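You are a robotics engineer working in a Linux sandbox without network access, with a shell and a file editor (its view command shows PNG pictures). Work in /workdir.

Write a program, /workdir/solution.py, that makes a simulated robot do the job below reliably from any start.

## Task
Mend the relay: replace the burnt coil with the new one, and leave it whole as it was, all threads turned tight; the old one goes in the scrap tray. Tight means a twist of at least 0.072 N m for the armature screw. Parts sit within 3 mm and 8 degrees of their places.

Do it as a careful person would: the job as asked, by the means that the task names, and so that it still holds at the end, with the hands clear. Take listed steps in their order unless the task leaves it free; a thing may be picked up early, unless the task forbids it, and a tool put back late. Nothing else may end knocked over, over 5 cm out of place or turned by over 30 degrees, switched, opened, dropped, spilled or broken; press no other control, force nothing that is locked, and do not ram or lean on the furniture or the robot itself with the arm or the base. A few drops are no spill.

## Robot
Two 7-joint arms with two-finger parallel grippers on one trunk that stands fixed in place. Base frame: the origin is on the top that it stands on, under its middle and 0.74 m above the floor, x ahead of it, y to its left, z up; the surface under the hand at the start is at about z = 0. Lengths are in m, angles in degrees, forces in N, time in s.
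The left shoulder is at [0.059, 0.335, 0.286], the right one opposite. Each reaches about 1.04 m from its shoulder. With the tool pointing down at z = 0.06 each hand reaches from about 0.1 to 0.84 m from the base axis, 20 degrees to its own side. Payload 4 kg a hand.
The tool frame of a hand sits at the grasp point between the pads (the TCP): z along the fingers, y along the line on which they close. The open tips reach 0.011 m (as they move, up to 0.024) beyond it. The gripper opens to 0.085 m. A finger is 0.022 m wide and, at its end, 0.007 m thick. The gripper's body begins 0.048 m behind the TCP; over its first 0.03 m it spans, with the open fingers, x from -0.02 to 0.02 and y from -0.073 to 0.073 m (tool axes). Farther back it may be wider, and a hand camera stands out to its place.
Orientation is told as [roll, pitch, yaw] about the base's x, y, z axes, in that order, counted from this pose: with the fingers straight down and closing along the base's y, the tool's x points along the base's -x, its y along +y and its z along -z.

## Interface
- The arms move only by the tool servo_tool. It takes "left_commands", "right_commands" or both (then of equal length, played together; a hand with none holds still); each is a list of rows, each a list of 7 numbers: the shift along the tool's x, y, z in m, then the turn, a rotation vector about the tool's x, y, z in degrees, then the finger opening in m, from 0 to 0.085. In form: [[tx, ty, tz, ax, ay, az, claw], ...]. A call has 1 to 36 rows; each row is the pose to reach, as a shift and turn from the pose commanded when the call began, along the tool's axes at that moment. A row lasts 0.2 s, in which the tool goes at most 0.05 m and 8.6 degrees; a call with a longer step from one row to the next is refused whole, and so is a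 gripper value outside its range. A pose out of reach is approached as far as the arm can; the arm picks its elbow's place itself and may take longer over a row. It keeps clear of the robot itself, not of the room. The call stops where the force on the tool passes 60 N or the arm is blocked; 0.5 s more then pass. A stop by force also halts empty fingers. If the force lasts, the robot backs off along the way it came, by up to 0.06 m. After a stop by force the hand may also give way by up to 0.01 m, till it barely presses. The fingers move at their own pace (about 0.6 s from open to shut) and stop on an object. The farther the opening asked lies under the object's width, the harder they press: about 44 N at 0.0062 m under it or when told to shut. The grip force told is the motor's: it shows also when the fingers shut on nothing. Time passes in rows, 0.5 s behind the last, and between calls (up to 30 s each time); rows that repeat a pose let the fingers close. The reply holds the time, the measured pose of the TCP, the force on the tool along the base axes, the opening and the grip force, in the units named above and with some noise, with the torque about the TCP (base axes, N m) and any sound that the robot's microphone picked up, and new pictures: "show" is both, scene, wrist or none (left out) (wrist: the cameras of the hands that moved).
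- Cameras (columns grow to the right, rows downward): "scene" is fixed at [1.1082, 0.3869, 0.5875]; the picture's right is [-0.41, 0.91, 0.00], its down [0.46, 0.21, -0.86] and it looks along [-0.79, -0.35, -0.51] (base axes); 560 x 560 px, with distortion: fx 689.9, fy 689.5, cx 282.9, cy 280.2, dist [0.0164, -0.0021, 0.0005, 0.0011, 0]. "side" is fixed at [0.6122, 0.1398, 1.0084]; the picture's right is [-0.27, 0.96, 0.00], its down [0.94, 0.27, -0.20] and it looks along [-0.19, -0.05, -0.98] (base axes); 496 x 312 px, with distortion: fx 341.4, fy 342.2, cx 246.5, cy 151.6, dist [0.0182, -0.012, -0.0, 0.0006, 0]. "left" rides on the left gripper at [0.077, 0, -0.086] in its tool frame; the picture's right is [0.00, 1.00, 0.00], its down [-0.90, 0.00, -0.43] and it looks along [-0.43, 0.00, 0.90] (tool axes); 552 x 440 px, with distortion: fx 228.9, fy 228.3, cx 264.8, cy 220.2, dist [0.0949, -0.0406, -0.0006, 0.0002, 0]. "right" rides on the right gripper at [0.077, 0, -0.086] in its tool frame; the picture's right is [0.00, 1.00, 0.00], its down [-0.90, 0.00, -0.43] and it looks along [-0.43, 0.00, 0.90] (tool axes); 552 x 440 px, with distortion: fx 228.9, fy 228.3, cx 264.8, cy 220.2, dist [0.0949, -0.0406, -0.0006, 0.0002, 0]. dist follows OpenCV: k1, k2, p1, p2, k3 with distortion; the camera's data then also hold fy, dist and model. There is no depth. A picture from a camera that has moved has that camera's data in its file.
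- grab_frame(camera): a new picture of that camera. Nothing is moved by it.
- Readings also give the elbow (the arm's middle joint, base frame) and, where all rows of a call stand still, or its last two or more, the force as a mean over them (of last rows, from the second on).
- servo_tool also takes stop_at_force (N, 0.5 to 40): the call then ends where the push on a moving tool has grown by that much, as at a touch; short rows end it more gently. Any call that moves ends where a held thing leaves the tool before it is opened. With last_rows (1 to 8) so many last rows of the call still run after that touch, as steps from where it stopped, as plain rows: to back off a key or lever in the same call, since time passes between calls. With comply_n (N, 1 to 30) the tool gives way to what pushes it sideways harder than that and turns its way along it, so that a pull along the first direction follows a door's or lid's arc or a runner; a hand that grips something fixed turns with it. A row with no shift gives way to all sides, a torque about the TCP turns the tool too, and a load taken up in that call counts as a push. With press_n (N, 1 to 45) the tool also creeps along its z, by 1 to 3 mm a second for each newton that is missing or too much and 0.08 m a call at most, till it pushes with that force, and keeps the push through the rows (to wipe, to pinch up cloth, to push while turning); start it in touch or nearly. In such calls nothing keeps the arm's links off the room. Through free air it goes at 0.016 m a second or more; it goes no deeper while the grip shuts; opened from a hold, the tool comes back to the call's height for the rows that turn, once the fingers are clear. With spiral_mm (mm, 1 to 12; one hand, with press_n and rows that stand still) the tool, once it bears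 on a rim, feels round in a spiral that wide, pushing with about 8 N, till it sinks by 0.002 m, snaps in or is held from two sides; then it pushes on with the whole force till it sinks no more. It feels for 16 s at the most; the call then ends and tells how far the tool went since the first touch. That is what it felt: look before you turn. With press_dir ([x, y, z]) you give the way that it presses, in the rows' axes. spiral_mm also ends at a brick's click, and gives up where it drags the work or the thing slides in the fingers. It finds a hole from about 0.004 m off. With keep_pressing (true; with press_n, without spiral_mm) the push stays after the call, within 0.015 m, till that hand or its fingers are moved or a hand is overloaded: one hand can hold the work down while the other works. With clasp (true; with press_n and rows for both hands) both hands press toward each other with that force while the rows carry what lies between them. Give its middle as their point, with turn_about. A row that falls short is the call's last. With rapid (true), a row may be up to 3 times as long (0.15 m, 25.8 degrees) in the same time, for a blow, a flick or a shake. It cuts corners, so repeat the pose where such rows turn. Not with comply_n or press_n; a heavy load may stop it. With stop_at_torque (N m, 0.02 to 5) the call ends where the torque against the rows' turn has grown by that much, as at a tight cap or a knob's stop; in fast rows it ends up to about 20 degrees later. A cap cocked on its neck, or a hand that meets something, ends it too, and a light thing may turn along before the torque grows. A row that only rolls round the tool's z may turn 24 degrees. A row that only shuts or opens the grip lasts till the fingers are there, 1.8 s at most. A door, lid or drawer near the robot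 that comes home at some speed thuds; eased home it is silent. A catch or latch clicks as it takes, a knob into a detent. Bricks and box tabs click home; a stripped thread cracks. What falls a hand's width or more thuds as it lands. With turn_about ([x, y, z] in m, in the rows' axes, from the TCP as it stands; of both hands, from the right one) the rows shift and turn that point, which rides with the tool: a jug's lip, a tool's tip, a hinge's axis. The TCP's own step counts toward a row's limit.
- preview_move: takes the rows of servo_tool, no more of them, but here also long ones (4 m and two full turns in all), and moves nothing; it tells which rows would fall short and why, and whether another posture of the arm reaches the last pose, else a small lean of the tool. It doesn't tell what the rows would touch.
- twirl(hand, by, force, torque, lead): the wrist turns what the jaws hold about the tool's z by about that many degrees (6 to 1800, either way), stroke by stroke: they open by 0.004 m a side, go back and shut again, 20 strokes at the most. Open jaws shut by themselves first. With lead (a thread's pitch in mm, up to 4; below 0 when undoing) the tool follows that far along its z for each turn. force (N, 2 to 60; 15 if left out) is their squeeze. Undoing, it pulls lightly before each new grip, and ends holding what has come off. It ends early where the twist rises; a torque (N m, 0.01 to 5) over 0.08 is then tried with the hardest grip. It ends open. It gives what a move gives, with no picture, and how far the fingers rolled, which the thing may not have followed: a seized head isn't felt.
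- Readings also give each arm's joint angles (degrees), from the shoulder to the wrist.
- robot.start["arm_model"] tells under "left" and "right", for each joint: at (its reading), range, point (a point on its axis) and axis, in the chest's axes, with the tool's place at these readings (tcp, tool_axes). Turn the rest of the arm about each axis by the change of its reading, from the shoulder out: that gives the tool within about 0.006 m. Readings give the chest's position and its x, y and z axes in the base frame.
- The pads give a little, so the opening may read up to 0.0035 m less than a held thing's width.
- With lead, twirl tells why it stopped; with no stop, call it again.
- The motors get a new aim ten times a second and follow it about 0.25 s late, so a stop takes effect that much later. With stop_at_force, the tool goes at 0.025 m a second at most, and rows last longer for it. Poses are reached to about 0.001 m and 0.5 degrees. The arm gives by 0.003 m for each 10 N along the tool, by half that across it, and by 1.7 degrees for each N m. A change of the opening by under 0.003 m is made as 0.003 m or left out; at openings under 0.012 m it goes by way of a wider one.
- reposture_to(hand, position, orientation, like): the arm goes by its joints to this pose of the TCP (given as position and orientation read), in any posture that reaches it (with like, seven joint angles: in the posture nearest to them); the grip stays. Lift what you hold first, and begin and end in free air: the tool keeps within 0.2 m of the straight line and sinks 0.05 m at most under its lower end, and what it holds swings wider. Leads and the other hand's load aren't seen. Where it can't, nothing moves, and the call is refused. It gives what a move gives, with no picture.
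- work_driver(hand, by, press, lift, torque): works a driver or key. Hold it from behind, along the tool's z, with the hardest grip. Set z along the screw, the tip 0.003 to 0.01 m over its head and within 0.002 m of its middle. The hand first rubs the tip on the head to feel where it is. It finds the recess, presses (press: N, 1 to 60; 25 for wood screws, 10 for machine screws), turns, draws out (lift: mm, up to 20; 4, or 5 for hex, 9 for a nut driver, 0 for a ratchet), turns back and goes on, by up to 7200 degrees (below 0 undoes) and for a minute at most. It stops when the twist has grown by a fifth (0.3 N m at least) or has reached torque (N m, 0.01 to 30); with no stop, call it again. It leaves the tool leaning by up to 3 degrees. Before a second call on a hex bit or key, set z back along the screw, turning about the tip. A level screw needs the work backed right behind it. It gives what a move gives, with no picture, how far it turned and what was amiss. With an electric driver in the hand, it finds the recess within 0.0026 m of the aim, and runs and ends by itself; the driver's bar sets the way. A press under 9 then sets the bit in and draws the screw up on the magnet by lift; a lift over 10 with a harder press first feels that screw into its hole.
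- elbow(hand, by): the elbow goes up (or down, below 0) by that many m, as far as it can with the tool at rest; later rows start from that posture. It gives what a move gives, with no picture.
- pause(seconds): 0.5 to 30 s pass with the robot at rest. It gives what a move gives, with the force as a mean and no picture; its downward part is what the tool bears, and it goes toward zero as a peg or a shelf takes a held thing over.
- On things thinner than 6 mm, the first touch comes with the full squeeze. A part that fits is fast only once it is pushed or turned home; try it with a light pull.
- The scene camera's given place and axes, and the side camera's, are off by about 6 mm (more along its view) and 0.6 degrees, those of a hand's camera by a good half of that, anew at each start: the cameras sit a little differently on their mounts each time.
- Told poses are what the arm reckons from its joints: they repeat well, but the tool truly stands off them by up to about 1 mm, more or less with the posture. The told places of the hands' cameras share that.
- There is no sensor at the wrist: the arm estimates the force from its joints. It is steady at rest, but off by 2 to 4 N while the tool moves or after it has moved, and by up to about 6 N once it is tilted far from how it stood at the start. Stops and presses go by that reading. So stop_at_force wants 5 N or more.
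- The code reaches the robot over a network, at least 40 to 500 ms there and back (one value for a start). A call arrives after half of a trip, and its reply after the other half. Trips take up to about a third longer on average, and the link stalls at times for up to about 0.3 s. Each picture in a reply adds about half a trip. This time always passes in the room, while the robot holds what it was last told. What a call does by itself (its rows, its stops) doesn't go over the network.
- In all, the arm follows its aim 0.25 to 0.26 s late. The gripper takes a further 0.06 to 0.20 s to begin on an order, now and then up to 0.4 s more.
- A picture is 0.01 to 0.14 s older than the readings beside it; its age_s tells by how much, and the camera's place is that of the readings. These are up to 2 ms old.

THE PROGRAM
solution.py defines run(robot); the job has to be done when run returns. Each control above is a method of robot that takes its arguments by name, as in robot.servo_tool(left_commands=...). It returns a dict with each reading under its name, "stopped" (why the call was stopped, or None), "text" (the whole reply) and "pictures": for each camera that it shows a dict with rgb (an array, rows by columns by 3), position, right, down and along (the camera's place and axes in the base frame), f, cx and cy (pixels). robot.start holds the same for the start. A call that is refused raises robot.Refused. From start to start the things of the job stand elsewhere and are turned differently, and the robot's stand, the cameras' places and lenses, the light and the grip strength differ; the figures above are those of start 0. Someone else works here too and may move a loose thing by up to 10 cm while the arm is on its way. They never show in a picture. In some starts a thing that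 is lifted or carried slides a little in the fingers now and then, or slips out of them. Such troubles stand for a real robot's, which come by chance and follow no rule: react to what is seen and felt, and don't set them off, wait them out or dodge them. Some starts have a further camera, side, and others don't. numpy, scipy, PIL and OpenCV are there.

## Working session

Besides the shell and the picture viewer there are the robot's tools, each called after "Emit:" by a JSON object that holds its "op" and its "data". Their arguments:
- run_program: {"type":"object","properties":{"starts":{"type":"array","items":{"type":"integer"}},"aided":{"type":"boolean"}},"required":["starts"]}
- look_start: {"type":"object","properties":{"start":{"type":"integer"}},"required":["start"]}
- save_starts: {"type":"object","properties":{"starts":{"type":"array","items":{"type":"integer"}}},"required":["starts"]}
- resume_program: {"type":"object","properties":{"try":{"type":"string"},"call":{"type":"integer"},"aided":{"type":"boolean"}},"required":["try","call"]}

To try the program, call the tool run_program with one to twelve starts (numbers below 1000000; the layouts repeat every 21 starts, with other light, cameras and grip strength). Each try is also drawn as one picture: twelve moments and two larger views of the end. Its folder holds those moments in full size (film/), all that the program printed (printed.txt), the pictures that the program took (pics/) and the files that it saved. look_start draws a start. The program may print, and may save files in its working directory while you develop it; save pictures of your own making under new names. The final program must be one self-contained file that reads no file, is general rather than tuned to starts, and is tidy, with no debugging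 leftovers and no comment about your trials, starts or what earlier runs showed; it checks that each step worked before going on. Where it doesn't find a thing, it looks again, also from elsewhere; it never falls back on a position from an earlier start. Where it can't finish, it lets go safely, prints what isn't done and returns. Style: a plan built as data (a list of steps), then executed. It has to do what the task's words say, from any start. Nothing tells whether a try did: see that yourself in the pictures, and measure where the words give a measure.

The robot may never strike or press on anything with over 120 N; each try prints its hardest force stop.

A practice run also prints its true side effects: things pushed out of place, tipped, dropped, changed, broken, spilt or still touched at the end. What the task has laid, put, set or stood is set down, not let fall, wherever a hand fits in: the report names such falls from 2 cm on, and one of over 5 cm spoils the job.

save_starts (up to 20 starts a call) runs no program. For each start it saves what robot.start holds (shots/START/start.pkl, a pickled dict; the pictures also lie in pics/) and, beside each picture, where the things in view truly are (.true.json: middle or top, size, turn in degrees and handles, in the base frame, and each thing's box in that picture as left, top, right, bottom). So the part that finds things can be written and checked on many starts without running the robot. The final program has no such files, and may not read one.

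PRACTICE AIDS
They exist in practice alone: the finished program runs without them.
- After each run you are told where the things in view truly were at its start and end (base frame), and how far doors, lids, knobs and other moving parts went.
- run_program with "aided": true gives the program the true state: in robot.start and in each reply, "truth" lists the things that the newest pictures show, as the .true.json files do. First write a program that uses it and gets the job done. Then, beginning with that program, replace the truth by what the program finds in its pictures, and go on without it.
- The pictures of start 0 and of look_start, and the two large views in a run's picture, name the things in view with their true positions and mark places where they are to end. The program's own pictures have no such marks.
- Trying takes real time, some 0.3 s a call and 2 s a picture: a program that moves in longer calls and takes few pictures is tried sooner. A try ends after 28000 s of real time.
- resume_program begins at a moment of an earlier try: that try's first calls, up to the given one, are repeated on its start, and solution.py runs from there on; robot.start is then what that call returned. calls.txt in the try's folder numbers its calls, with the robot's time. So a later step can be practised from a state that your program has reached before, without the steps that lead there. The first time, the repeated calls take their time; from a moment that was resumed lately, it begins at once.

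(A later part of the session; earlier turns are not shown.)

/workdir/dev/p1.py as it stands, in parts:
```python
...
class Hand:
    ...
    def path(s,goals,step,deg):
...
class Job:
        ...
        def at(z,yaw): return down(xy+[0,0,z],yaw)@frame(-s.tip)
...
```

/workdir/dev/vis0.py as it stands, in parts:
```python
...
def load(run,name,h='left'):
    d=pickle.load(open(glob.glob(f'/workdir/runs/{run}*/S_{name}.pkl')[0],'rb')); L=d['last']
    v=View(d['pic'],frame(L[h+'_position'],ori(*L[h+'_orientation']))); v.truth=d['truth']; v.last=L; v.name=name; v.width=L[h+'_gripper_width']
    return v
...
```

```bash
cd /workdir; for d in runs/020_start0 runs/020_start16; do stat -c '%y %n' $d/solution.py $d/printed.txt $d/film.png $d/calls.txt; ls -l --time-style=full-iso $d/S_* | sed -n '1p;$p' | awk '{print $7,$9}'; done; grep -v "hardest press" runs/020_start16/printed.txt | grep -v SLIDE | cut -c1-250 | head -70; grep -h "LOST\|MOVED\|heard" runs/020_start*/printed.txt | cut -c1-200
```

```text
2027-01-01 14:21:50.143311814 +0000 runs/020_start0/solution.py
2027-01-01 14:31:18.570238315 +0000 runs/020_start0/printed.txt
1970-01-01 00:00:00.000000000 +0000 runs/020_start0/film.png
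1970-01-01 00:00:00.000000000 +0000 runs/020_start0/calls.txt
14:21:55.211016568 runs/020_start0/S_001_survey_near.pkl
14:31:14.614736995 runs/020_start0/S_036_pre_take.pkl
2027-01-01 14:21:50.271227125 +0000 runs/020_start16/solution.py
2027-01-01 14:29:22.886233435 +0000 runs/020_start16/printed.txt
1970-01-01 00:00:00.000000000 +0000 runs/020_start16/film.png
1970-01-01 00:00:00.000000000 +0000 runs/020_start16/calls.txt
14:21:54.185202105 runs/020_start16/S_001_survey_near.pkl
14:29:21.740770741 runs/020_start16/S_028_pre_relay
[1 t4.0 survey] park right [0.27, -0.3, 0.4199] [0.2, 0.0, -90.1] F [0.3, -0.5, 0.4] Tz 0.11 w 0.0853 q [-29.5, -15.4, -24.4, 96.9, -6.4, 97.0, 95.0] el [-0.0429, -0.2789, 0.6911]
[13 t34.4 cover_off] grip relay cover left [0.5004, 0.0698, 0.0757] [-0.1, -0.1, -0.1] F [0.3, 0.0, 1.0] Tz -0.02 w 0.0548 q [0.6, 55.8, -55.7, 89.7, 50.5, 62.3, 110.7] el [0.4051, 0.3352, 0.5258]
[14 t35.1 cover_off] INHAND relay cover left [ 0.4  0.2 15.7]  yaw 180.0 tilt 0
[15 t36.8 cover_off] TEXT ['heard: pop']
[15 t36.8 cover_off] lifted left [0.5005, 0.0705, 0.0849] [-0.1, -0.1, -0.1] F [-0.9, -1.7, 0.9] Tz 0.0 w 0.0548 q [0.3, 55.0, -56.3, 89.4, 49.8, 63.2, 111.2] el [0.4019, 0.336, 0.531]
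[19 t47.2 cover_off] down 0.0005 True left [0.5704, 0.2697, 0.0515] [-0.2, -0.1, 0.0] F [1.4, -1.6, 1.6] Tz 0.07 w 0.0548 q [-23.2, 59.0, -56.0, 90.0, 54.0, 61.2, 132.5] el [0.3859, 0.4791, 0.5069]
[21 t50.1 cover_off] TRUE relay cover [0.57, 0.269, 0.036] 180.0 0 [0.0, 0.072]
[24 t59.0 undo] over driver right [0.1482, 0.1653, 0.1659] [0.1, 0.1, 170.1] F [-0.4, -0.7, -0.4] Tz 0.09 w 0.0853 q [-71.5, -44.0, -124.0, 85.9, -37.6, 70.4, -57.1] el [-0.049, -0.0539, 0.5849]
[28 t65.0 undo] grip cross screwdriver right [0.1483, 0.1655, 0.0258] [0.1, 0.2, 170.0] F [-1.2, -1.1, 0.3] Tz 0.17 w 0.0276 q [-80.4, -51.5, -142.5, 93.3, -38.9, 49.0, -56.1] el [-0.0122, -0.006, 0.5451]
[29 t66.7 undo] INHAND cross screwdriver right [18.5  0.8 10.1]  yaw -10.0 tilt 0
[29 t66.7 undo] lifted right [0.1479, 0.166, 0.036] [0.1, 0.2, 170.0] F [-0.5, -1.1, -1.8] Tz -0.14 w 0.0276 q [-79.9, -50.6, -141.7, 93.0, -38.3, 50.3, -56.6] el [-0.014, -0.0098, 0.55]
[33 t75.2 undo] give right [0.3302, 0.1102, 0.19] [-0.1, -44.9, 110.4] F [2.2, 0.6, -0.8] Tz 0.52 w 0.0276 q [-121.6, -35.9, -139.9, 108.1, -75.9, 71.5, -47.4] el [0.177, -0.1079, 0.6241]
[34 t77.8 undo] pre take left [0.2934, 0.2105, 0.2907] [-41.3, -0.1, 20.0] F [0.7, -2.4, 1.3] Tz -0.38 w 0.0504 q [-97.8, 45.2, -122.8, 134.0, 12.2, 42.3, 129.6] el [0.005, 0.6202, 0.5861]
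[41 t86.8 undo] taken left [0.3169, 0.1474, 0.216] [-41.6, -0.1, 19.9] F [-0.8, 0.2, 0.4] Tz -0.28 w 0.0291 q [-72.4, 35.4, -97.9, 142.8, 14.3, 13.9, 129.2] el [0.1201, 0.5611, 0.6332]
[42 t88.2 undo] INHAND cross screwdriver left [ 0.  -3.7 66.2]  yaw -69.0 tilt 45
[48 t105.7 undo] SHORT right [0.0607 0.0103 0.0098] [-0.6056 -1.3107 40.3892] [-89.9, 15.6, -130.0, 95.4, 13.1, 95.5, 9.6] stopped in row 28 (right hand): the arm was blocked (upper arm on something outside); the commanded pose is now the measured on
[48 t105.7 undo] park right [0.2803, -0.2393, 0.4102] [1.0, -1.0, -130.4] F [-0.8, -0.7, -0.2] Tz -0.09 w 0.0604 q [-89.9, 15.6, -130.0, 95.4, 13.1, 95.5, 9.6] el [0.0439, -0.4391, 0.692]
[59 t131.0 undo] stroke 0 k0 settle 3 0.5 L0.1683 touch [ 0.1 -0.  81.7] end [-0.2 -0.1 81.1] d 116.0 top 0.084 F [0.4, -0.1, 3.6] Tz -0.06 q [-91.4, -8.3] 
[70 t148.9 undo] no touch [0.4753 0.0698 0.0811]
[77 t162.7 undo] stroke 2 k1 settle 3 0.9 L0.1677 touch [-0.5 -0.1 82.8] end [ 0.6  0.4 82.3] d 178.0 top 0.085 F [0.3, -1.9, 3.3] Tz -0.06 q [-89.1, -7.2] 
[87 t184.7 undo] stroke 3 k1 settle 3 0.7 L0.1682 touch [-0.9 -0.3 82.6] end [ 0.8  0.5 82. ] d 180.0 top 0.085 F [-0.1, -4.0, 4.8] Tz -0.09 q [-88.4, -6.4] 
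[97 t206.6 undo] stroke 4 k1 settle 3 1.1 L0.1678 touch [-0.5 -0.2 82.4] end [ 0.8  0.3 83. ] d 180.0 top 0.085 F [0.1, -2.7, 3.9] Tz -0.04 q [-86.9, -6.1] 
[105 t226.4 undo] stroke 5 k1 settle 2 0.3 L0.1681 touch [-0.5  0.  82.8] end [ 0.5  0.4 82.9] d 179.0 top 0.086 F [-2.3, -2.1, 6.5] Tz 0.12 q [-86.4, -5.8] 
[114 t247.5 undo] stroke 6 k1 settle 3 0.3 L0.1683 touch [-0.4 -0.2 82.7] end [ 0.7  0.4 83. ] d 180.0 top 0.086 F [-0.8, -1.1, 3.5] Tz 0.03 q [-85.8, -5.6] 
[125 t270.4 undo] stroke 7 k1 settle 3 0.8 L0.1681 touch [-0.6 -0.4 83.3] end [ 0.5  0.2 83.7] d 179.0 top 0.087 F [-0.6, -1.4, 6.1] Tz -0.04 q [-85.7, -5.6] 
[135 t292.7 undo] stroke 8 k1 settle 3 0.4 L0.1678 touch [-0.8 -0.3 84.1] end [ 0.5  0.1 84.4] d 179.0 top 0.087 F [0.3, -3.2, 5.7] Tz -0.09 q [-85.4, -5.0] 
[144 t309.0 undo] no touch [0.4745 0.0698 0.0841]
[147 t314.1 undo] no touch [0.4766 0.0703 0.0837]
[153 t322.6 undo] no touch [0.4748 0.071  0.0839]
[159 t331.1 undo] no touch [0.4753 0.069  0.0833]
[166 t344.6 undo] stroke 13 k5 settle 3 0.4 L0.1683 touch [-1.5 -0.6 84.4] end [ 1.7  0.7 84.2] d 176.0 top 0.087 F [0.3, 0.8, 5.3] Tz -0.08 q [-85.0, -5.3] 
[176 t367.1 undo] stroke 14 k5 settle 3 1.0 L0.1686 touch [-1.5 -0.5 83.9] end [ 1.3  0.5 84.6] d 179.0 top 0.088 F [0.4, -0.9, 4.9] Tz -0.02 q [-85.1, -5.4] 
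[186 t389.3 undo] stroke 15 k5 settle 3 0.8 L0.1686 touch [-1.5 -0.5 84.9] end [ 1.5  0.4 84.7] d 180.0 top 0.088 F [-0.3, -1.1, 5.0] Tz 0.04 q [-85.1, -5.1] 
[196 t411.2 undo] stroke 16 k5 settle 3 0.5 L0.1678 touch [-1.1 -0.5 85.8] end [ 1.4  0.3 86. ] d 180.0 top 0.089 F [0.9, -1.9, 5.7] Tz 0.04 q [-85.4, -5.6] 
[206 t433.1 undo] stroke 17 k5 settle 3 0.4 L0.1678 touch [-0.6 -0.3 87. ] end [ 0.9  0.7 86.3] d 94.0 top 0.089 F [-0.4, -1.4, 6.7] Tz -0.02 q [-85.0, -5.1] 
[216 t455.4 undo] stroke 18 k5 settle 3 0.4 L0.1680 touch [-0.7  0.2 86. ] end [ 1.   0.6 85.8] d 180.0 top 0.089 F [0.0, -1.6, 5.7] Tz 0.09 q [-85.0, -5.2] 
[225 t471.8 undo] no touch [0.4746 0.0694 0.0858]
[229 t482.0 undo] stroke 20 k6 settle 1 0.3 L0.1682 touch [-0.  -0.3 88.8] end [-2.2 -0.8 86.7] d 128.0 top 0.089 F [-0.6, -3.4, 5.1] Tz -0.1 q [-85.7, -5.9] 
[237 t498.4 undo] offer left [0.3157, 0.1478, 0.2166] [-41.4, 0.1, 19.9] F [-0.3, -2.4, 1.2] Tz -0.22 w 0.0291 q [-116.1, -40.9, -70.4, 142.8, -66.1, 97.7, -119.9] el [0.1742, 0.074, 0.5999]
[241 t508.5 undo] back right [0.3298, 0.1099, 0.1899] [-0.2, -45.1, 110.3] F [1.4, 0.1, -0.1] Tz 0.52 w 0.0272 q [-121.7, -35.7, -140.0, 108.5, -76.2, 71.3, -47.0] el [0.1769, -0.1088, 0.625]
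[245 t515.2 undo] SHORT right [ 0.1262  0.0153 -0.0159] [ 19.8101 -23.3652  39.1886] [-103.1, -30.9, -136.9, 107.3, -62.9, 57.1, -49.8] None
[246 t516.0 undo] SHORT right [ 0.1257  0.0154 -0.1434] [ 19.7513 -23.5219  38.8028] [-103.3, -31.0, -137.0, 107.2, -62.9, 57.4, -49.3] None
[247 t521.3 undo] down 0.1309 False right [0.269, 0.1285, 0.1569] [-11.3, -28.0, 133.1] F [1.5, -0.4, 0.2] Tz 0.38 w 0.0272 q [-104.1, -33.6, -137.9, 108.9, -66.7, 56.0, -44.9] el [0.1021, -0.0969, 0.634]
[249 t524.0 undo] MOVED cross screwdriver [0.398 0.141 0.016] -> [0.402 0.14  0.015] yaw -107.0 tilt 0
[249 t524.0 undo] TRUE cross screwdriver [0.402, 0.14, 0.015] -107.0 0 [0.0, 0.031]
[250 t524.7 undo] SHORT right [ 0.135   0.0397 -0.0413] [ 19.1978 -21.9944  37.319 ] [-102.5, -27.0, -134.0, 107.2, -57.1, 59.6, -50.9] None
[251 t525.7 undo] SHORT right [0.4015 0.0041 0.21  ] [ 36.2663   0.7586 134.1142] [-102.1, -26.8, -133.7, 106.8, -56.2, 59.9, -51.2] None
[252 t528.8 armature_off] SHORT left [-0.0018  0.0129 -0.0074] [-0.199  -0.4005  0.2993] [-120.0, -45.5, -118.6, 84.5, -40.5, 73.8, -174.5] None
[253 t530.1 armature_off] SHORT left [ 0.0059  0.0131 -0.025 ] [-0.199  -0.4005  0.2993] [-120.1, -45.5, -118.5, 84.5, -40.5, 73.8, -174.4] None
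[254 t530.9 armature_off] SHORT left [ 0.0059  0.0131 -0.063 ] [-0.199  -0.4005  0.2993] [-120.1, -45.5, -118.5, 84.5, -40.5, 73.8, -174.4] None
[255 t532.3 armature_off] SHORT left [ 0.0051  0.0123 -0.068 ] [-0.199  -0.4005  0.2993] [-120.8, -45.4, -120.5, 84.8, -39.8, 72.3, -175.0] None
Traceback (most recent call last):
  File "solution.py", line 300, in run
    j.k.tag=step; j.retry(getattr(j,step),name)
                  ~~~~~~~^^^^^^^^^^^^^^^^^^^^^^
  File "solution.py", line 146, in retry
    try: return f()
                ~^^
  File "solution.py", line 234, in armature_off
    s.take(n,G,.045,.022,.022)
    ~~~~~~^^^^^^^^^^^^^^^^^^^^
  File "solution.py", line 133, in take
    h.move(G@shift(z=-.012),step=.02); h.move(G,step=.006,still=1); h.settle(G,tol=.0005)
                                                                    ~~~~~~~~^^^^^^^^^^^^^
  File "solution.py", line 93, in settle
    s.send([frame(s.pose[:3,:3].T@e)]*3)
[15 t44.1 cover_off] TEXT ['heard: pop']
[264 t682.6 undo] LOST left 0.0 stopped in row 22 (left hand): the held thing left the tool; the commanded pose is now the measured one
[272 t707.1 undo] MOVED cross screwdriver [0.449 0.059 0.185] -> [0.446 0.05  0.184] yaw 119.0 tilt 97
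[274 t716.4 undo] MOVED cross screwdriver [0.446 0.05  0.184] -> [0.533 0.092 0.055] yaw -163.0 tilt 134
[275 t718.5 undo] MOVED cross screwdriver [0.533 0.092 0.055] -> [0.536 0.083 0.053] yaw -161.0 tilt 153
[291 t765.1 undo] MOVED leaflet [ 0.414 -0.254  0.133] -> [ 0.413 -0.25   0.133] yaw -176.0 tilt 0
[15 t36.8 cover_off] TEXT ['heard: pop']
[249 t524.0 undo] MOVED cross screwdriver [0.398 0.141 0.016] -> [0.402 0.14  0.015] yaw -107.0 tilt 0
```

```bash
cd /workdir; cat > dev/kin.py <<'E'
import numpy as np, pickle, math
from scipy.spatial.transform import Rotation
np.set_printoptions(precision=3,suppress=True,linewidth=200)
DOWN=np.diag([-1.,1.,-1.])
def ori(r=0,p=0,y=0): return Rotation.from_euler('xyz',[r,p,y],degrees=True).as_matrix()@DOWN
def frame(p=(0,0,0),R=np.eye(3)):
    T=np.eye(4); T[:3,:3]=R; T[:3,3]=p; return T
def rodr(a,t):
    K=np.array([[0,-a[2],a[1]],[a[2],0,-a[0]],[-a[1],a[0],0]]); return np.eye(3)+math.sin(t)*K+(1-math.cos(t))*K@K
def logR(R):
    w=np.array([R[2,1]-R[1,2],R[0,2]-R[2,0],R[1,0]-R[0,1]])/2; s=np.linalg.norm(w)
    return w*math.atan2(s,(np.trace(R)-1)/2)/max(s,1e-12)
class Arm:
    def __init__(s,st,h):
        m=st['arm_model'][h]; c=np.array(st['chest position']); s.at=np.radians(m['at']); s.lim=np.radians(m['range'])
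        s.p=np.array(m['point'])+c; s.a=np.array(m['axis']); s.a/=np.linalg.norm(s.a,axis=1)[:,None]
        U,_,V=np.linalg.svd(np.array(m['tool_axes']).T); s.T=frame(np.array(m['tcp'])+c,U@V); s.q=s.at.copy(); s.h=h
    def fk(s,q):
        R=np.eye(3); t=np.zeros(3); P=[];A=[]
        for i in range(7):
            P.append(R@s.p[i]+t); A.append(R@s.a[i]); Ri=rodr(s.a[i],q[i]-s.at[i]); t=t+R@(s.p[i]-Ri@s.p[i]); R=R@Ri
        return frame(t,R)@s.T,np.array(P),np.array(A)
    def step(s,q,G,W=np.ones(7),it=4):
        for k in range(it):
            T,P,A=s.fk(q); e=np.r_[G[:3,3]-T[:3,3],.3*logR(G[:3,:3]@T[:3,:3].T)]
            if np.abs(e).max()<2e-5: break
            J=np.vstack([np.cross(A,T[:3,3]-P).T,.3*A.T]); w=1/np.array(W,float)
            for j in range(4):
                d=w*(J.T@np.linalg.solve((J*w)@J.T+1e-4*np.eye(6),e)); bad=((q+d<s.lim[:,0])|(q+d>s.lim[:,1]))&(w>0)
                if not bad.any(): break
                w=w*~bad
            q=np.clip(q+d*min(1,.3/max(np.abs(d).max(),1e-9)),s.lim[:,0],s.lim[:,1])
        return q
    def line(s,q,G,W=np.ones(7),n=40,roll=None):
        T=s.fk(q)[0]; w=logR(T[:3,:3].T@G[:3,:3]); a=np.linalg.norm(w)
        for i in range(1,n+1): q=s.step(q,frame(T[:3,3]+(G[:3,3]-T[:3,3])*i/n,T[:3,:3]@rodr(w/max(a,1e-9),a*i/n)),W)
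        return q
def start(n): return pickle.load(open(f'/workdir/shots/{n}/start.pkl','rb'))
E
python3 - <<'E'
import sys; sys.path.insert(0,'dev')
from kin import *
L=Arm(start(0),'left'); R=Arm(start(0),'right')
D=np.radians
cases=[(L,[-5.7,40.3,-74.7,86.7,39.1,82.6,89.3],[((.425,.07,.2655),(0,0,140))],[6.9,27.0,-43.4,87.1,19.0,73.3,-12.8]),
(L,[-9.6,12.3,-37.6,87.7,7.7,82.6,152.0],[((.425,.07,.25),(0,0,0))],[10.6,26.7,-37.5,88.8,17.0,70.5,129.4]),
(L,[22.3,38.4,-17.4,98.9,15.4,45.1,132.7],[((.45,.07,.155),(0,0,0)),((.52,.27,.155),(0,0,0)),((.5195,.269,.0518),(0,0,0))],[-3.0,41.3,-15.8,101.6,16.3,39.4,158.2]),
(R,[9.2,7.4,-29.1,86.3,3.6,87.2,141.7],[((.354,-.128,.42),(0,0,0)),((.27,-.3,.42),(0,0,-90))],[-9.7,-13.8,-11.8,97.0,-2.9,96.7,87.8]),
(R,[-9.7,-13.8,-11.8,97.0,-2.9,96.7,87.8],[((.27,-.05,.36),(0,0,-179)),((.2133,.132,.166),(0,0,-179.9))],[44.8,39.9,-45.3,89.4,30.7,63.9,-97.4]),
(R,[48.7,50.5,-37.6,96.6,39.8,47.0,-104.4],[((.2133,.132,.19),(0,0,-179.9)),((.29,.11,.19),(0,-45,110))],[-3.0,45.0,-62.7,113.9,-5.1,20.2,-108.8]),
]
for A,q,gs,want in cases:
    q=D(q); print('fk',A.fk(q)[0][:3,3])
    for p,o in gs: q=A.line(q,frame(p,ori(*o)))
    print('  got ',np.degrees(q).round(1),'\n  want',np.array(want))
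E
```

```text
fk [0.426 0.07  0.266]
  got  [  6.8  27.2 -43.7  87.1  19.2  73.5 -12.9] 
  want [  6.9  27.  -43.4  87.1  19.   73.3 -12.8]
fk [0.415 0.198 0.349]
  got  [ 10.5  26.4 -37.2  89.1  16.6  70.1 129.4] 
  want [ 10.6  26.7 -37.5  88.8  17.   70.5 129.4]
fk [0.45  0.07  0.086]
  got  [ -2.7  41.2 -15.5 101.6  16.1  39.3 158.4] 
  want [ -3.   41.3 -15.8 101.6  16.3  39.4 158.2]
fk [ 0.354 -0.128  0.379]
  got  [-10.9 -13.9 -12.6  97.1  -3.   96.5  88.3] 
  want [ -9.7 -13.8 -11.8  97.   -2.9  96.7  87.8]
fk [ 0.27 -0.3   0.42]
  got  [ 44.8  39.7 -44.9  89.5  30.3  63.5 -96.8] 
  want [ 44.8  39.9 -45.3  89.4  30.7  63.9 -97.4]
fk [0.213 0.132 0.036]
  got  [  -2.4   44.1  -61.3  113.9   -8.5   20.4 -105.7] 
  want [  -3.    45.   -62.7  113.9   -5.1   20.2 -108.8]
```

```bash
cd /workdir; cat >> dev/kin.py <<'E'
def rot(*v): return Rotation.from_rotvec(np.radians(v)).as_matrix()
def shift(x=0,y=0,z=0): return frame((x,y,z))
def ik(A,G,j3=0):
    w=G[:3,3]-.31*G[:3,2]-A.p[1]; az=math.atan2(w[1],w[0]); sg=-1 if A.h=='left' else 1
    q=np.array([sg*az,.5,0,1.6,0,1.,0]); free=[0,1,3,4,5,6]
    T=A.fk(q)[0]; R=T[:3,:3].T@G[:3,:3]; q[6]=-sg*math.atan2(R[1,0]-R[0,1],R[0,0]+R[1,1])
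    for k in range(60):
        q[2]=math.radians(j3)*min(1,k/15)
        T,P,Ax=A.fk(q); e=np.r_[G[:3,3]-T[:3,3],.3*logR(G[:3,:3]@T[:3,:3].T)]
        if k>15 and np.abs(e).max()<1e-5: break
        J=np.vstack([np.cross(Ax,T[:3,3]-P).T,.3*Ax.T])[:,free]; d=J.T@np.linalg.solve(J@J.T+1e-4*np.eye(6),e); q[free]+=d*min(1,.3/np.abs(d).max())
    q=(q+np.pi)%(2*np.pi)-np.pi
    return q,np.abs(e).max()
E
python3 - <<'E'
import sys; sys.path.insert(0,'dev')
from kin import *
L=Arm(start(0),'left'); R=Arm(start(0),'right')
for H,phi,al in [((.35,.08,.25),20,45),((.34,.11,.2),0,45),((.34,.11,.2),-20,45),((.34,.11,.2),-40,45),((.32,.14,.2),-30,45),((.32,.14,.2),-30,55),((.32,.14,.2),-45,50),((.30,.14,.2),-45,55),((.3,.17,.2),-40,45),((.38,.17,.2),-20,45)]:
    give=frame(H,rot(0,0,phi)@rot(al,0,0)@ori(0,0,90)); d=give[:3,0]; z=give[:3,2]
    take=frame(np.array(H)+.0125*z-.047*d,np.array([np.cross(z,d),z,d]).T)
    print(H,phi,al)
    for A,G,n in((R,give,'give'),(R,give@shift(.06,0,-.08),'look'),(L,take,'take'),(L,take@shift(z=-.1),'pre')):
        q,e=ik(A,G); P=A.fk(q)[1]; print('   ',n,np.degrees(q).round(0),'elbow',P[3],'wrist',P[5],'' if e<1e-4 else 'FAIL')
print('pick')
for p,y in[((.135,.16,.026),24),((.148,.165,.026),-10),((.21,.05,.026),-6),((.28,.25,.026),-35),((.317,.185,.026),-36),((.27,.15,.026),32),((.2,.3,.026),0),((.1,.15,.026),0)]:
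  for j3 in(0,-20):
    q,e=ik(R,frame(p,ori(0,0,y+180)),j3); P=R.fk(q)[1]; print(p,y,np.degrees(q).round(0),'elbow',P[3],'wrist',P[5],'' if e<1e-4 else 'FAIL')
E
```

```text
(0.35, 0.08, 0.25) 20 45
    give [ 29.  25.   0. 105. -56.  58. -64.] elbow [ 0.216 -0.249  0.668] wrist [ 0.425 -0.126  0.469] 
    look [ 15.  23.   0. 104. -50.  67. -59.] elbow [ 0.22  -0.292  0.673] wrist [ 0.459 -0.219  0.483] 
    take [   1.   -4.    0.  137.  -62.   48. -157.] elbow [0.029 0.336 0.706] wrist [0.261 0.325 0.493] 
    pre [ -20.  -14.    0.  128.  -48.   73. -162.] elbow [-0.035  0.302  0.695] wrist [0.237 0.392 0.564] 
(0.34, 0.11, 0.2) 0 45
    give [ 38.  24.   0. 120. -83.  34. -57.] elbow [ 0.197 -0.23   0.671] wrist [ 0.34  -0.109  0.419] 
    look [ 23.  17.   0. 128. -74.  42. -52.] elbow [ 0.175 -0.286  0.689] wrist [ 0.34  -0.208  0.433] 
    take [  -9.   13.    0.  130.  -54.   60. -133.] elbow [0.154 0.35  0.696] wrist [0.34  0.371 0.443] 
    pre [ -22.    7.    0.  120.  -42.   78. -139.] elbow [0.105 0.354 0.704] wrist [0.34  0.442 0.514] 
(0.34, 0.11, 0.2) -20 45
    give [  49.   20.    0.  128. -123.   18.  -40.] elbow [ 0.157 -0.228  0.683] wrist [ 0.265 -0.096  0.419] 
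    look [  39.    8.    0.  141. -114.   23.  -42.] elbow [ 0.11  -0.296  0.702] wrist [ 0.231 -0.189  0.433] 
    take [  -4.   22.    0.  116.  -43.   71. -131.] elbow [0.218 0.347 0.676] wrist [0.429 0.355 0.443] 
    pre [ -13.   19.    0.  103.  -36.   87. -135.] elbow [0.194 0.367 0.683] wrist [0.453 0.422 0.514] 
(0.34, 0.11, 0.2) -40 45
    give [ 63.  19.   0. 128. 142.  15.  28.] elbow [ 0.127 -0.211  0.684] wrist [ 0.199 -0.058  0.419] 
    look [ 69.   7.   0. 142. 134.  18.  31.] elbow [ 0.083 -0.285  0.704] wrist [ 0.136 -0.133  0.433] 
    take [   2.   30.    0.  101.  -34.   82. -127.] elbow [0.271 0.326 0.65 ] wrist [0.508 0.31  0.443] 
    pre [  -4.   30.    0.   86.  -31.   98. -131.] elbow [0.27 0.35 0.65] wrist [0.553 0.364 0.514] 
(0.32, 0.14, 0.2) -30 45
    give [  62.   20.    0.  126.   -5.  -12. -176.] elbow [ 0.134 -0.205  0.681] wrist [ 0.211 -0.05   0.419] 
    look [  62.    8.    0.  141.   -6.  -14. -175.] elbow [ 0.092 -0.281  0.703] wrist [ 0.161 -0.135  0.433] 
    take [  -5.   24.    0.  112.  -36.   77. -125.] elbow [0.232 0.352 0.669] wrist [0.45  0.366 0.443] 
    pre [ -13.   23.    0.   97.  -31.   93. -129.] elbow [0.22  0.373 0.673] wrist [0.486 0.427 0.514] 
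(0.32, 0.14, 0.2) -30 55
    give [  62.   24.    0.  135.   -2.  -34. -179.] elbow [ 0.146 -0.182  0.671] wrist [ 0.193 -0.08   0.377] 
    look [  63.   19.    0.  152.   -3.  -46. -179.] elbow [ 0.127 -0.213  0.685] wrist [ 0.143 -0.166  0.374] 
    take [   0.   18.    0.  113.  -32.   72. -134.] elbow [0.187 0.334 0.687] wrist [0.427 0.326 0.485] 
    pre [  -7.   15.    0.   98.  -27.   89. -137.] elbow [0.169 0.348 0.692] wrist [0.456 0.376 0.567] 
(0.32, 0.14, 0.2) -45 50
    give [ 73.  23.   0. 128. 128.  27.  30.] elbow [ 0.113 -0.175  0.674] wrist [ 0.152 -0.028  0.399] 
    look [ 84.  15.   0. 142. 121.  34.  27.] elbow [ 0.076 -0.223  0.693] wrist [ 0.082 -0.098  0.404] 
    take [   3.   26.    0.  103.  -29.   81. -125.] elbow [0.246 0.327 0.664] wrist [0.489 0.309 0.465] 
    pre [  -3.   26.    0.   87.  -26.   98. -128.] elbow [0.245 0.345 0.664] wrist [0.534 0.354 0.542] 
(0.3, 0.14, 0.2) -45 55
    give [ 78.  25.   0. 133. 133.  38.  20.] elbow [ 0.102 -0.158  0.668] wrist [ 0.121 -0.039  0.378] 
    look [ 92.  21.   0. 146. 124.  47.  14.] elbow [ 0.059 -0.182  0.68 ] wrist [ 0.05  -0.11   0.374] 
    take [   5.   20.    0.  108.  -27.   77. -128.] elbow [0.207 0.322 0.68 ] wrist [0.452 0.292 0.485] 
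    pre [  -0.   19.    0.   92.  -24.   94. -131.] elbow [0.2   0.337 0.683] wrist [0.492 0.333 0.567] 
(0.3, 0.17, 0.2) -40 45
    give [ 73.  23.   0. 121. 112.  18.  50.] elbow [ 0.112 -0.175  0.674] wrist [0.159 0.002 0.419] 
    look [ 82.  12.   0. 135. 108.  23.  47.] elbow [ 0.078 -0.243  0.697] wrist [ 0.096 -0.073  0.433] 
    take [  -6.   26.    0.  108.  -30.   82. -120.] elbow [0.244 0.354 0.664] wrist [0.468 0.37  0.443] 
    pre [ -12.   26.    0.   92.  -26.   99. -123.] elbow [0.241 0.374 0.663] wrist [0.513 0.424 0.514] 
(0.38, 0.17, 0.2) -20 45
    give [  50.   26.    0.  115. -107.   15.  -58.] elbow [ 0.183 -0.191  0.664] wrist [ 0.305 -0.036  0.419] 
    look [  43.   16.    0.  130. -111.   20.  -49.] elbow [ 0.146 -0.256  0.691] wrist [ 0.271 -0.129  0.433] 
    take [ -12.   27.    0.  107.  -38.   77. -129.] elbow [0.246 0.375 0.661] wrist [0.469 0.415 0.443] 
    pre [ -19.   26.    0.   93.  -33.   93. -133.] elbow [0.231 0.396 0.665] wrist [0.493 0.482 0.514] 
pick
(0.135, 0.16, 0.026) 24 [ 81.  45.   0.  96.  -0.  39. -57.] elbow [ 0.111 -0.035  0.581] wrist [0.135 0.16  0.336] 
(0.135, 0.16, 0.026) 24 [ 69.  48. -20.  95.  23.  41. -76.] elbow [ 0.177 -0.044  0.571] wrist [0.135 0.16  0.336] 
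(0.148, 0.165, 0.026) -10 [ 80.  46.   0.  94.  -0.  39. -90.] elbow [ 0.119 -0.033  0.578] wrist [0.148 0.165 0.336] 
(0.148, 0.165, 0.026) -10 [  68.   48.  -20.   94.   22.   42. -108.] elbow [ 0.185 -0.043  0.568] wrist [0.148 0.165 0.336] 
(0.21, 0.05, 0.026) -6 [ 68.  39.   0. 114.  -0.  28. -74.] elbow [ 0.162 -0.087  0.614] wrist [0.21  0.05  0.336] 
(0.21, 0.05, 0.026) -6 [ 54.  41. -20. 113.  26.  30. -99.] elbow [ 0.224 -0.111  0.605] wrist [0.21  0.05  0.336] 
(0.28, 0.25, 0.026) -35 [  69.   58.    0.   65.   -0.   57. -104.] elbow [0.193 0.002 0.508] wrist [0.28  0.25  0.336] 
(0.28, 0.25, 0.026) -35 [  60.   60.  -20.   65.   20.   59. -116.] elbow [ 0.246 -0.017  0.497] wrist [0.28  0.25  0.336] 
(0.317, 0.185, 0.026) -36 [ 63.  53.   0.  77.  -0.  50. -99.] elbow [ 0.216 -0.032  0.539] wrist [0.317 0.185 0.336] 
(0.317, 0.185, 0.026) -36 [  53.   55.  -20.   77.   21.   52. -114.] elbow [ 0.272 -0.059  0.528] wrist [0.317 0.185 0.336] 
(0.27, 0.15, 0.026) 32 [ 66.  48.   0.  90.  -0.  42. -34.] elbow [ 0.191 -0.046  0.568] wrist [0.27  0.15  0.336] 
(0.27, 0.15, 0.026) 32 [ 54.  50. -20.  89.  22.  45. -52.] elbow [ 0.251 -0.072  0.558] wrist [0.27  0.15  0.336] 
(0.2, 0.3, 0.026) 0 [ 77.  62.   0.  57.  -0.  61. -77.] elbow [0.146 0.03  0.487] wrist [0.2   0.3   0.336] 
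(0.2, 0.3, 0.026) 0 [ 69.  63. -20.  57.  20.  63. -88.] elbow [0.197 0.019 0.477] wrist [0.2   0.3   0.336] 
(0.1, 0.15, 0.026) 0 [ 85.  44.   0.  99.  -0.  37. -85.] elbow [ 0.091 -0.038  0.587] wrist [0.1   0.15  0.336] 
(0.1, 0.15, 0.026) 0 [  72.   46.  -20.   98.   23.   39. -105.] elbow [ 0.157 -0.042  0.577] wrist [0.1   0.15  0.336] 
```

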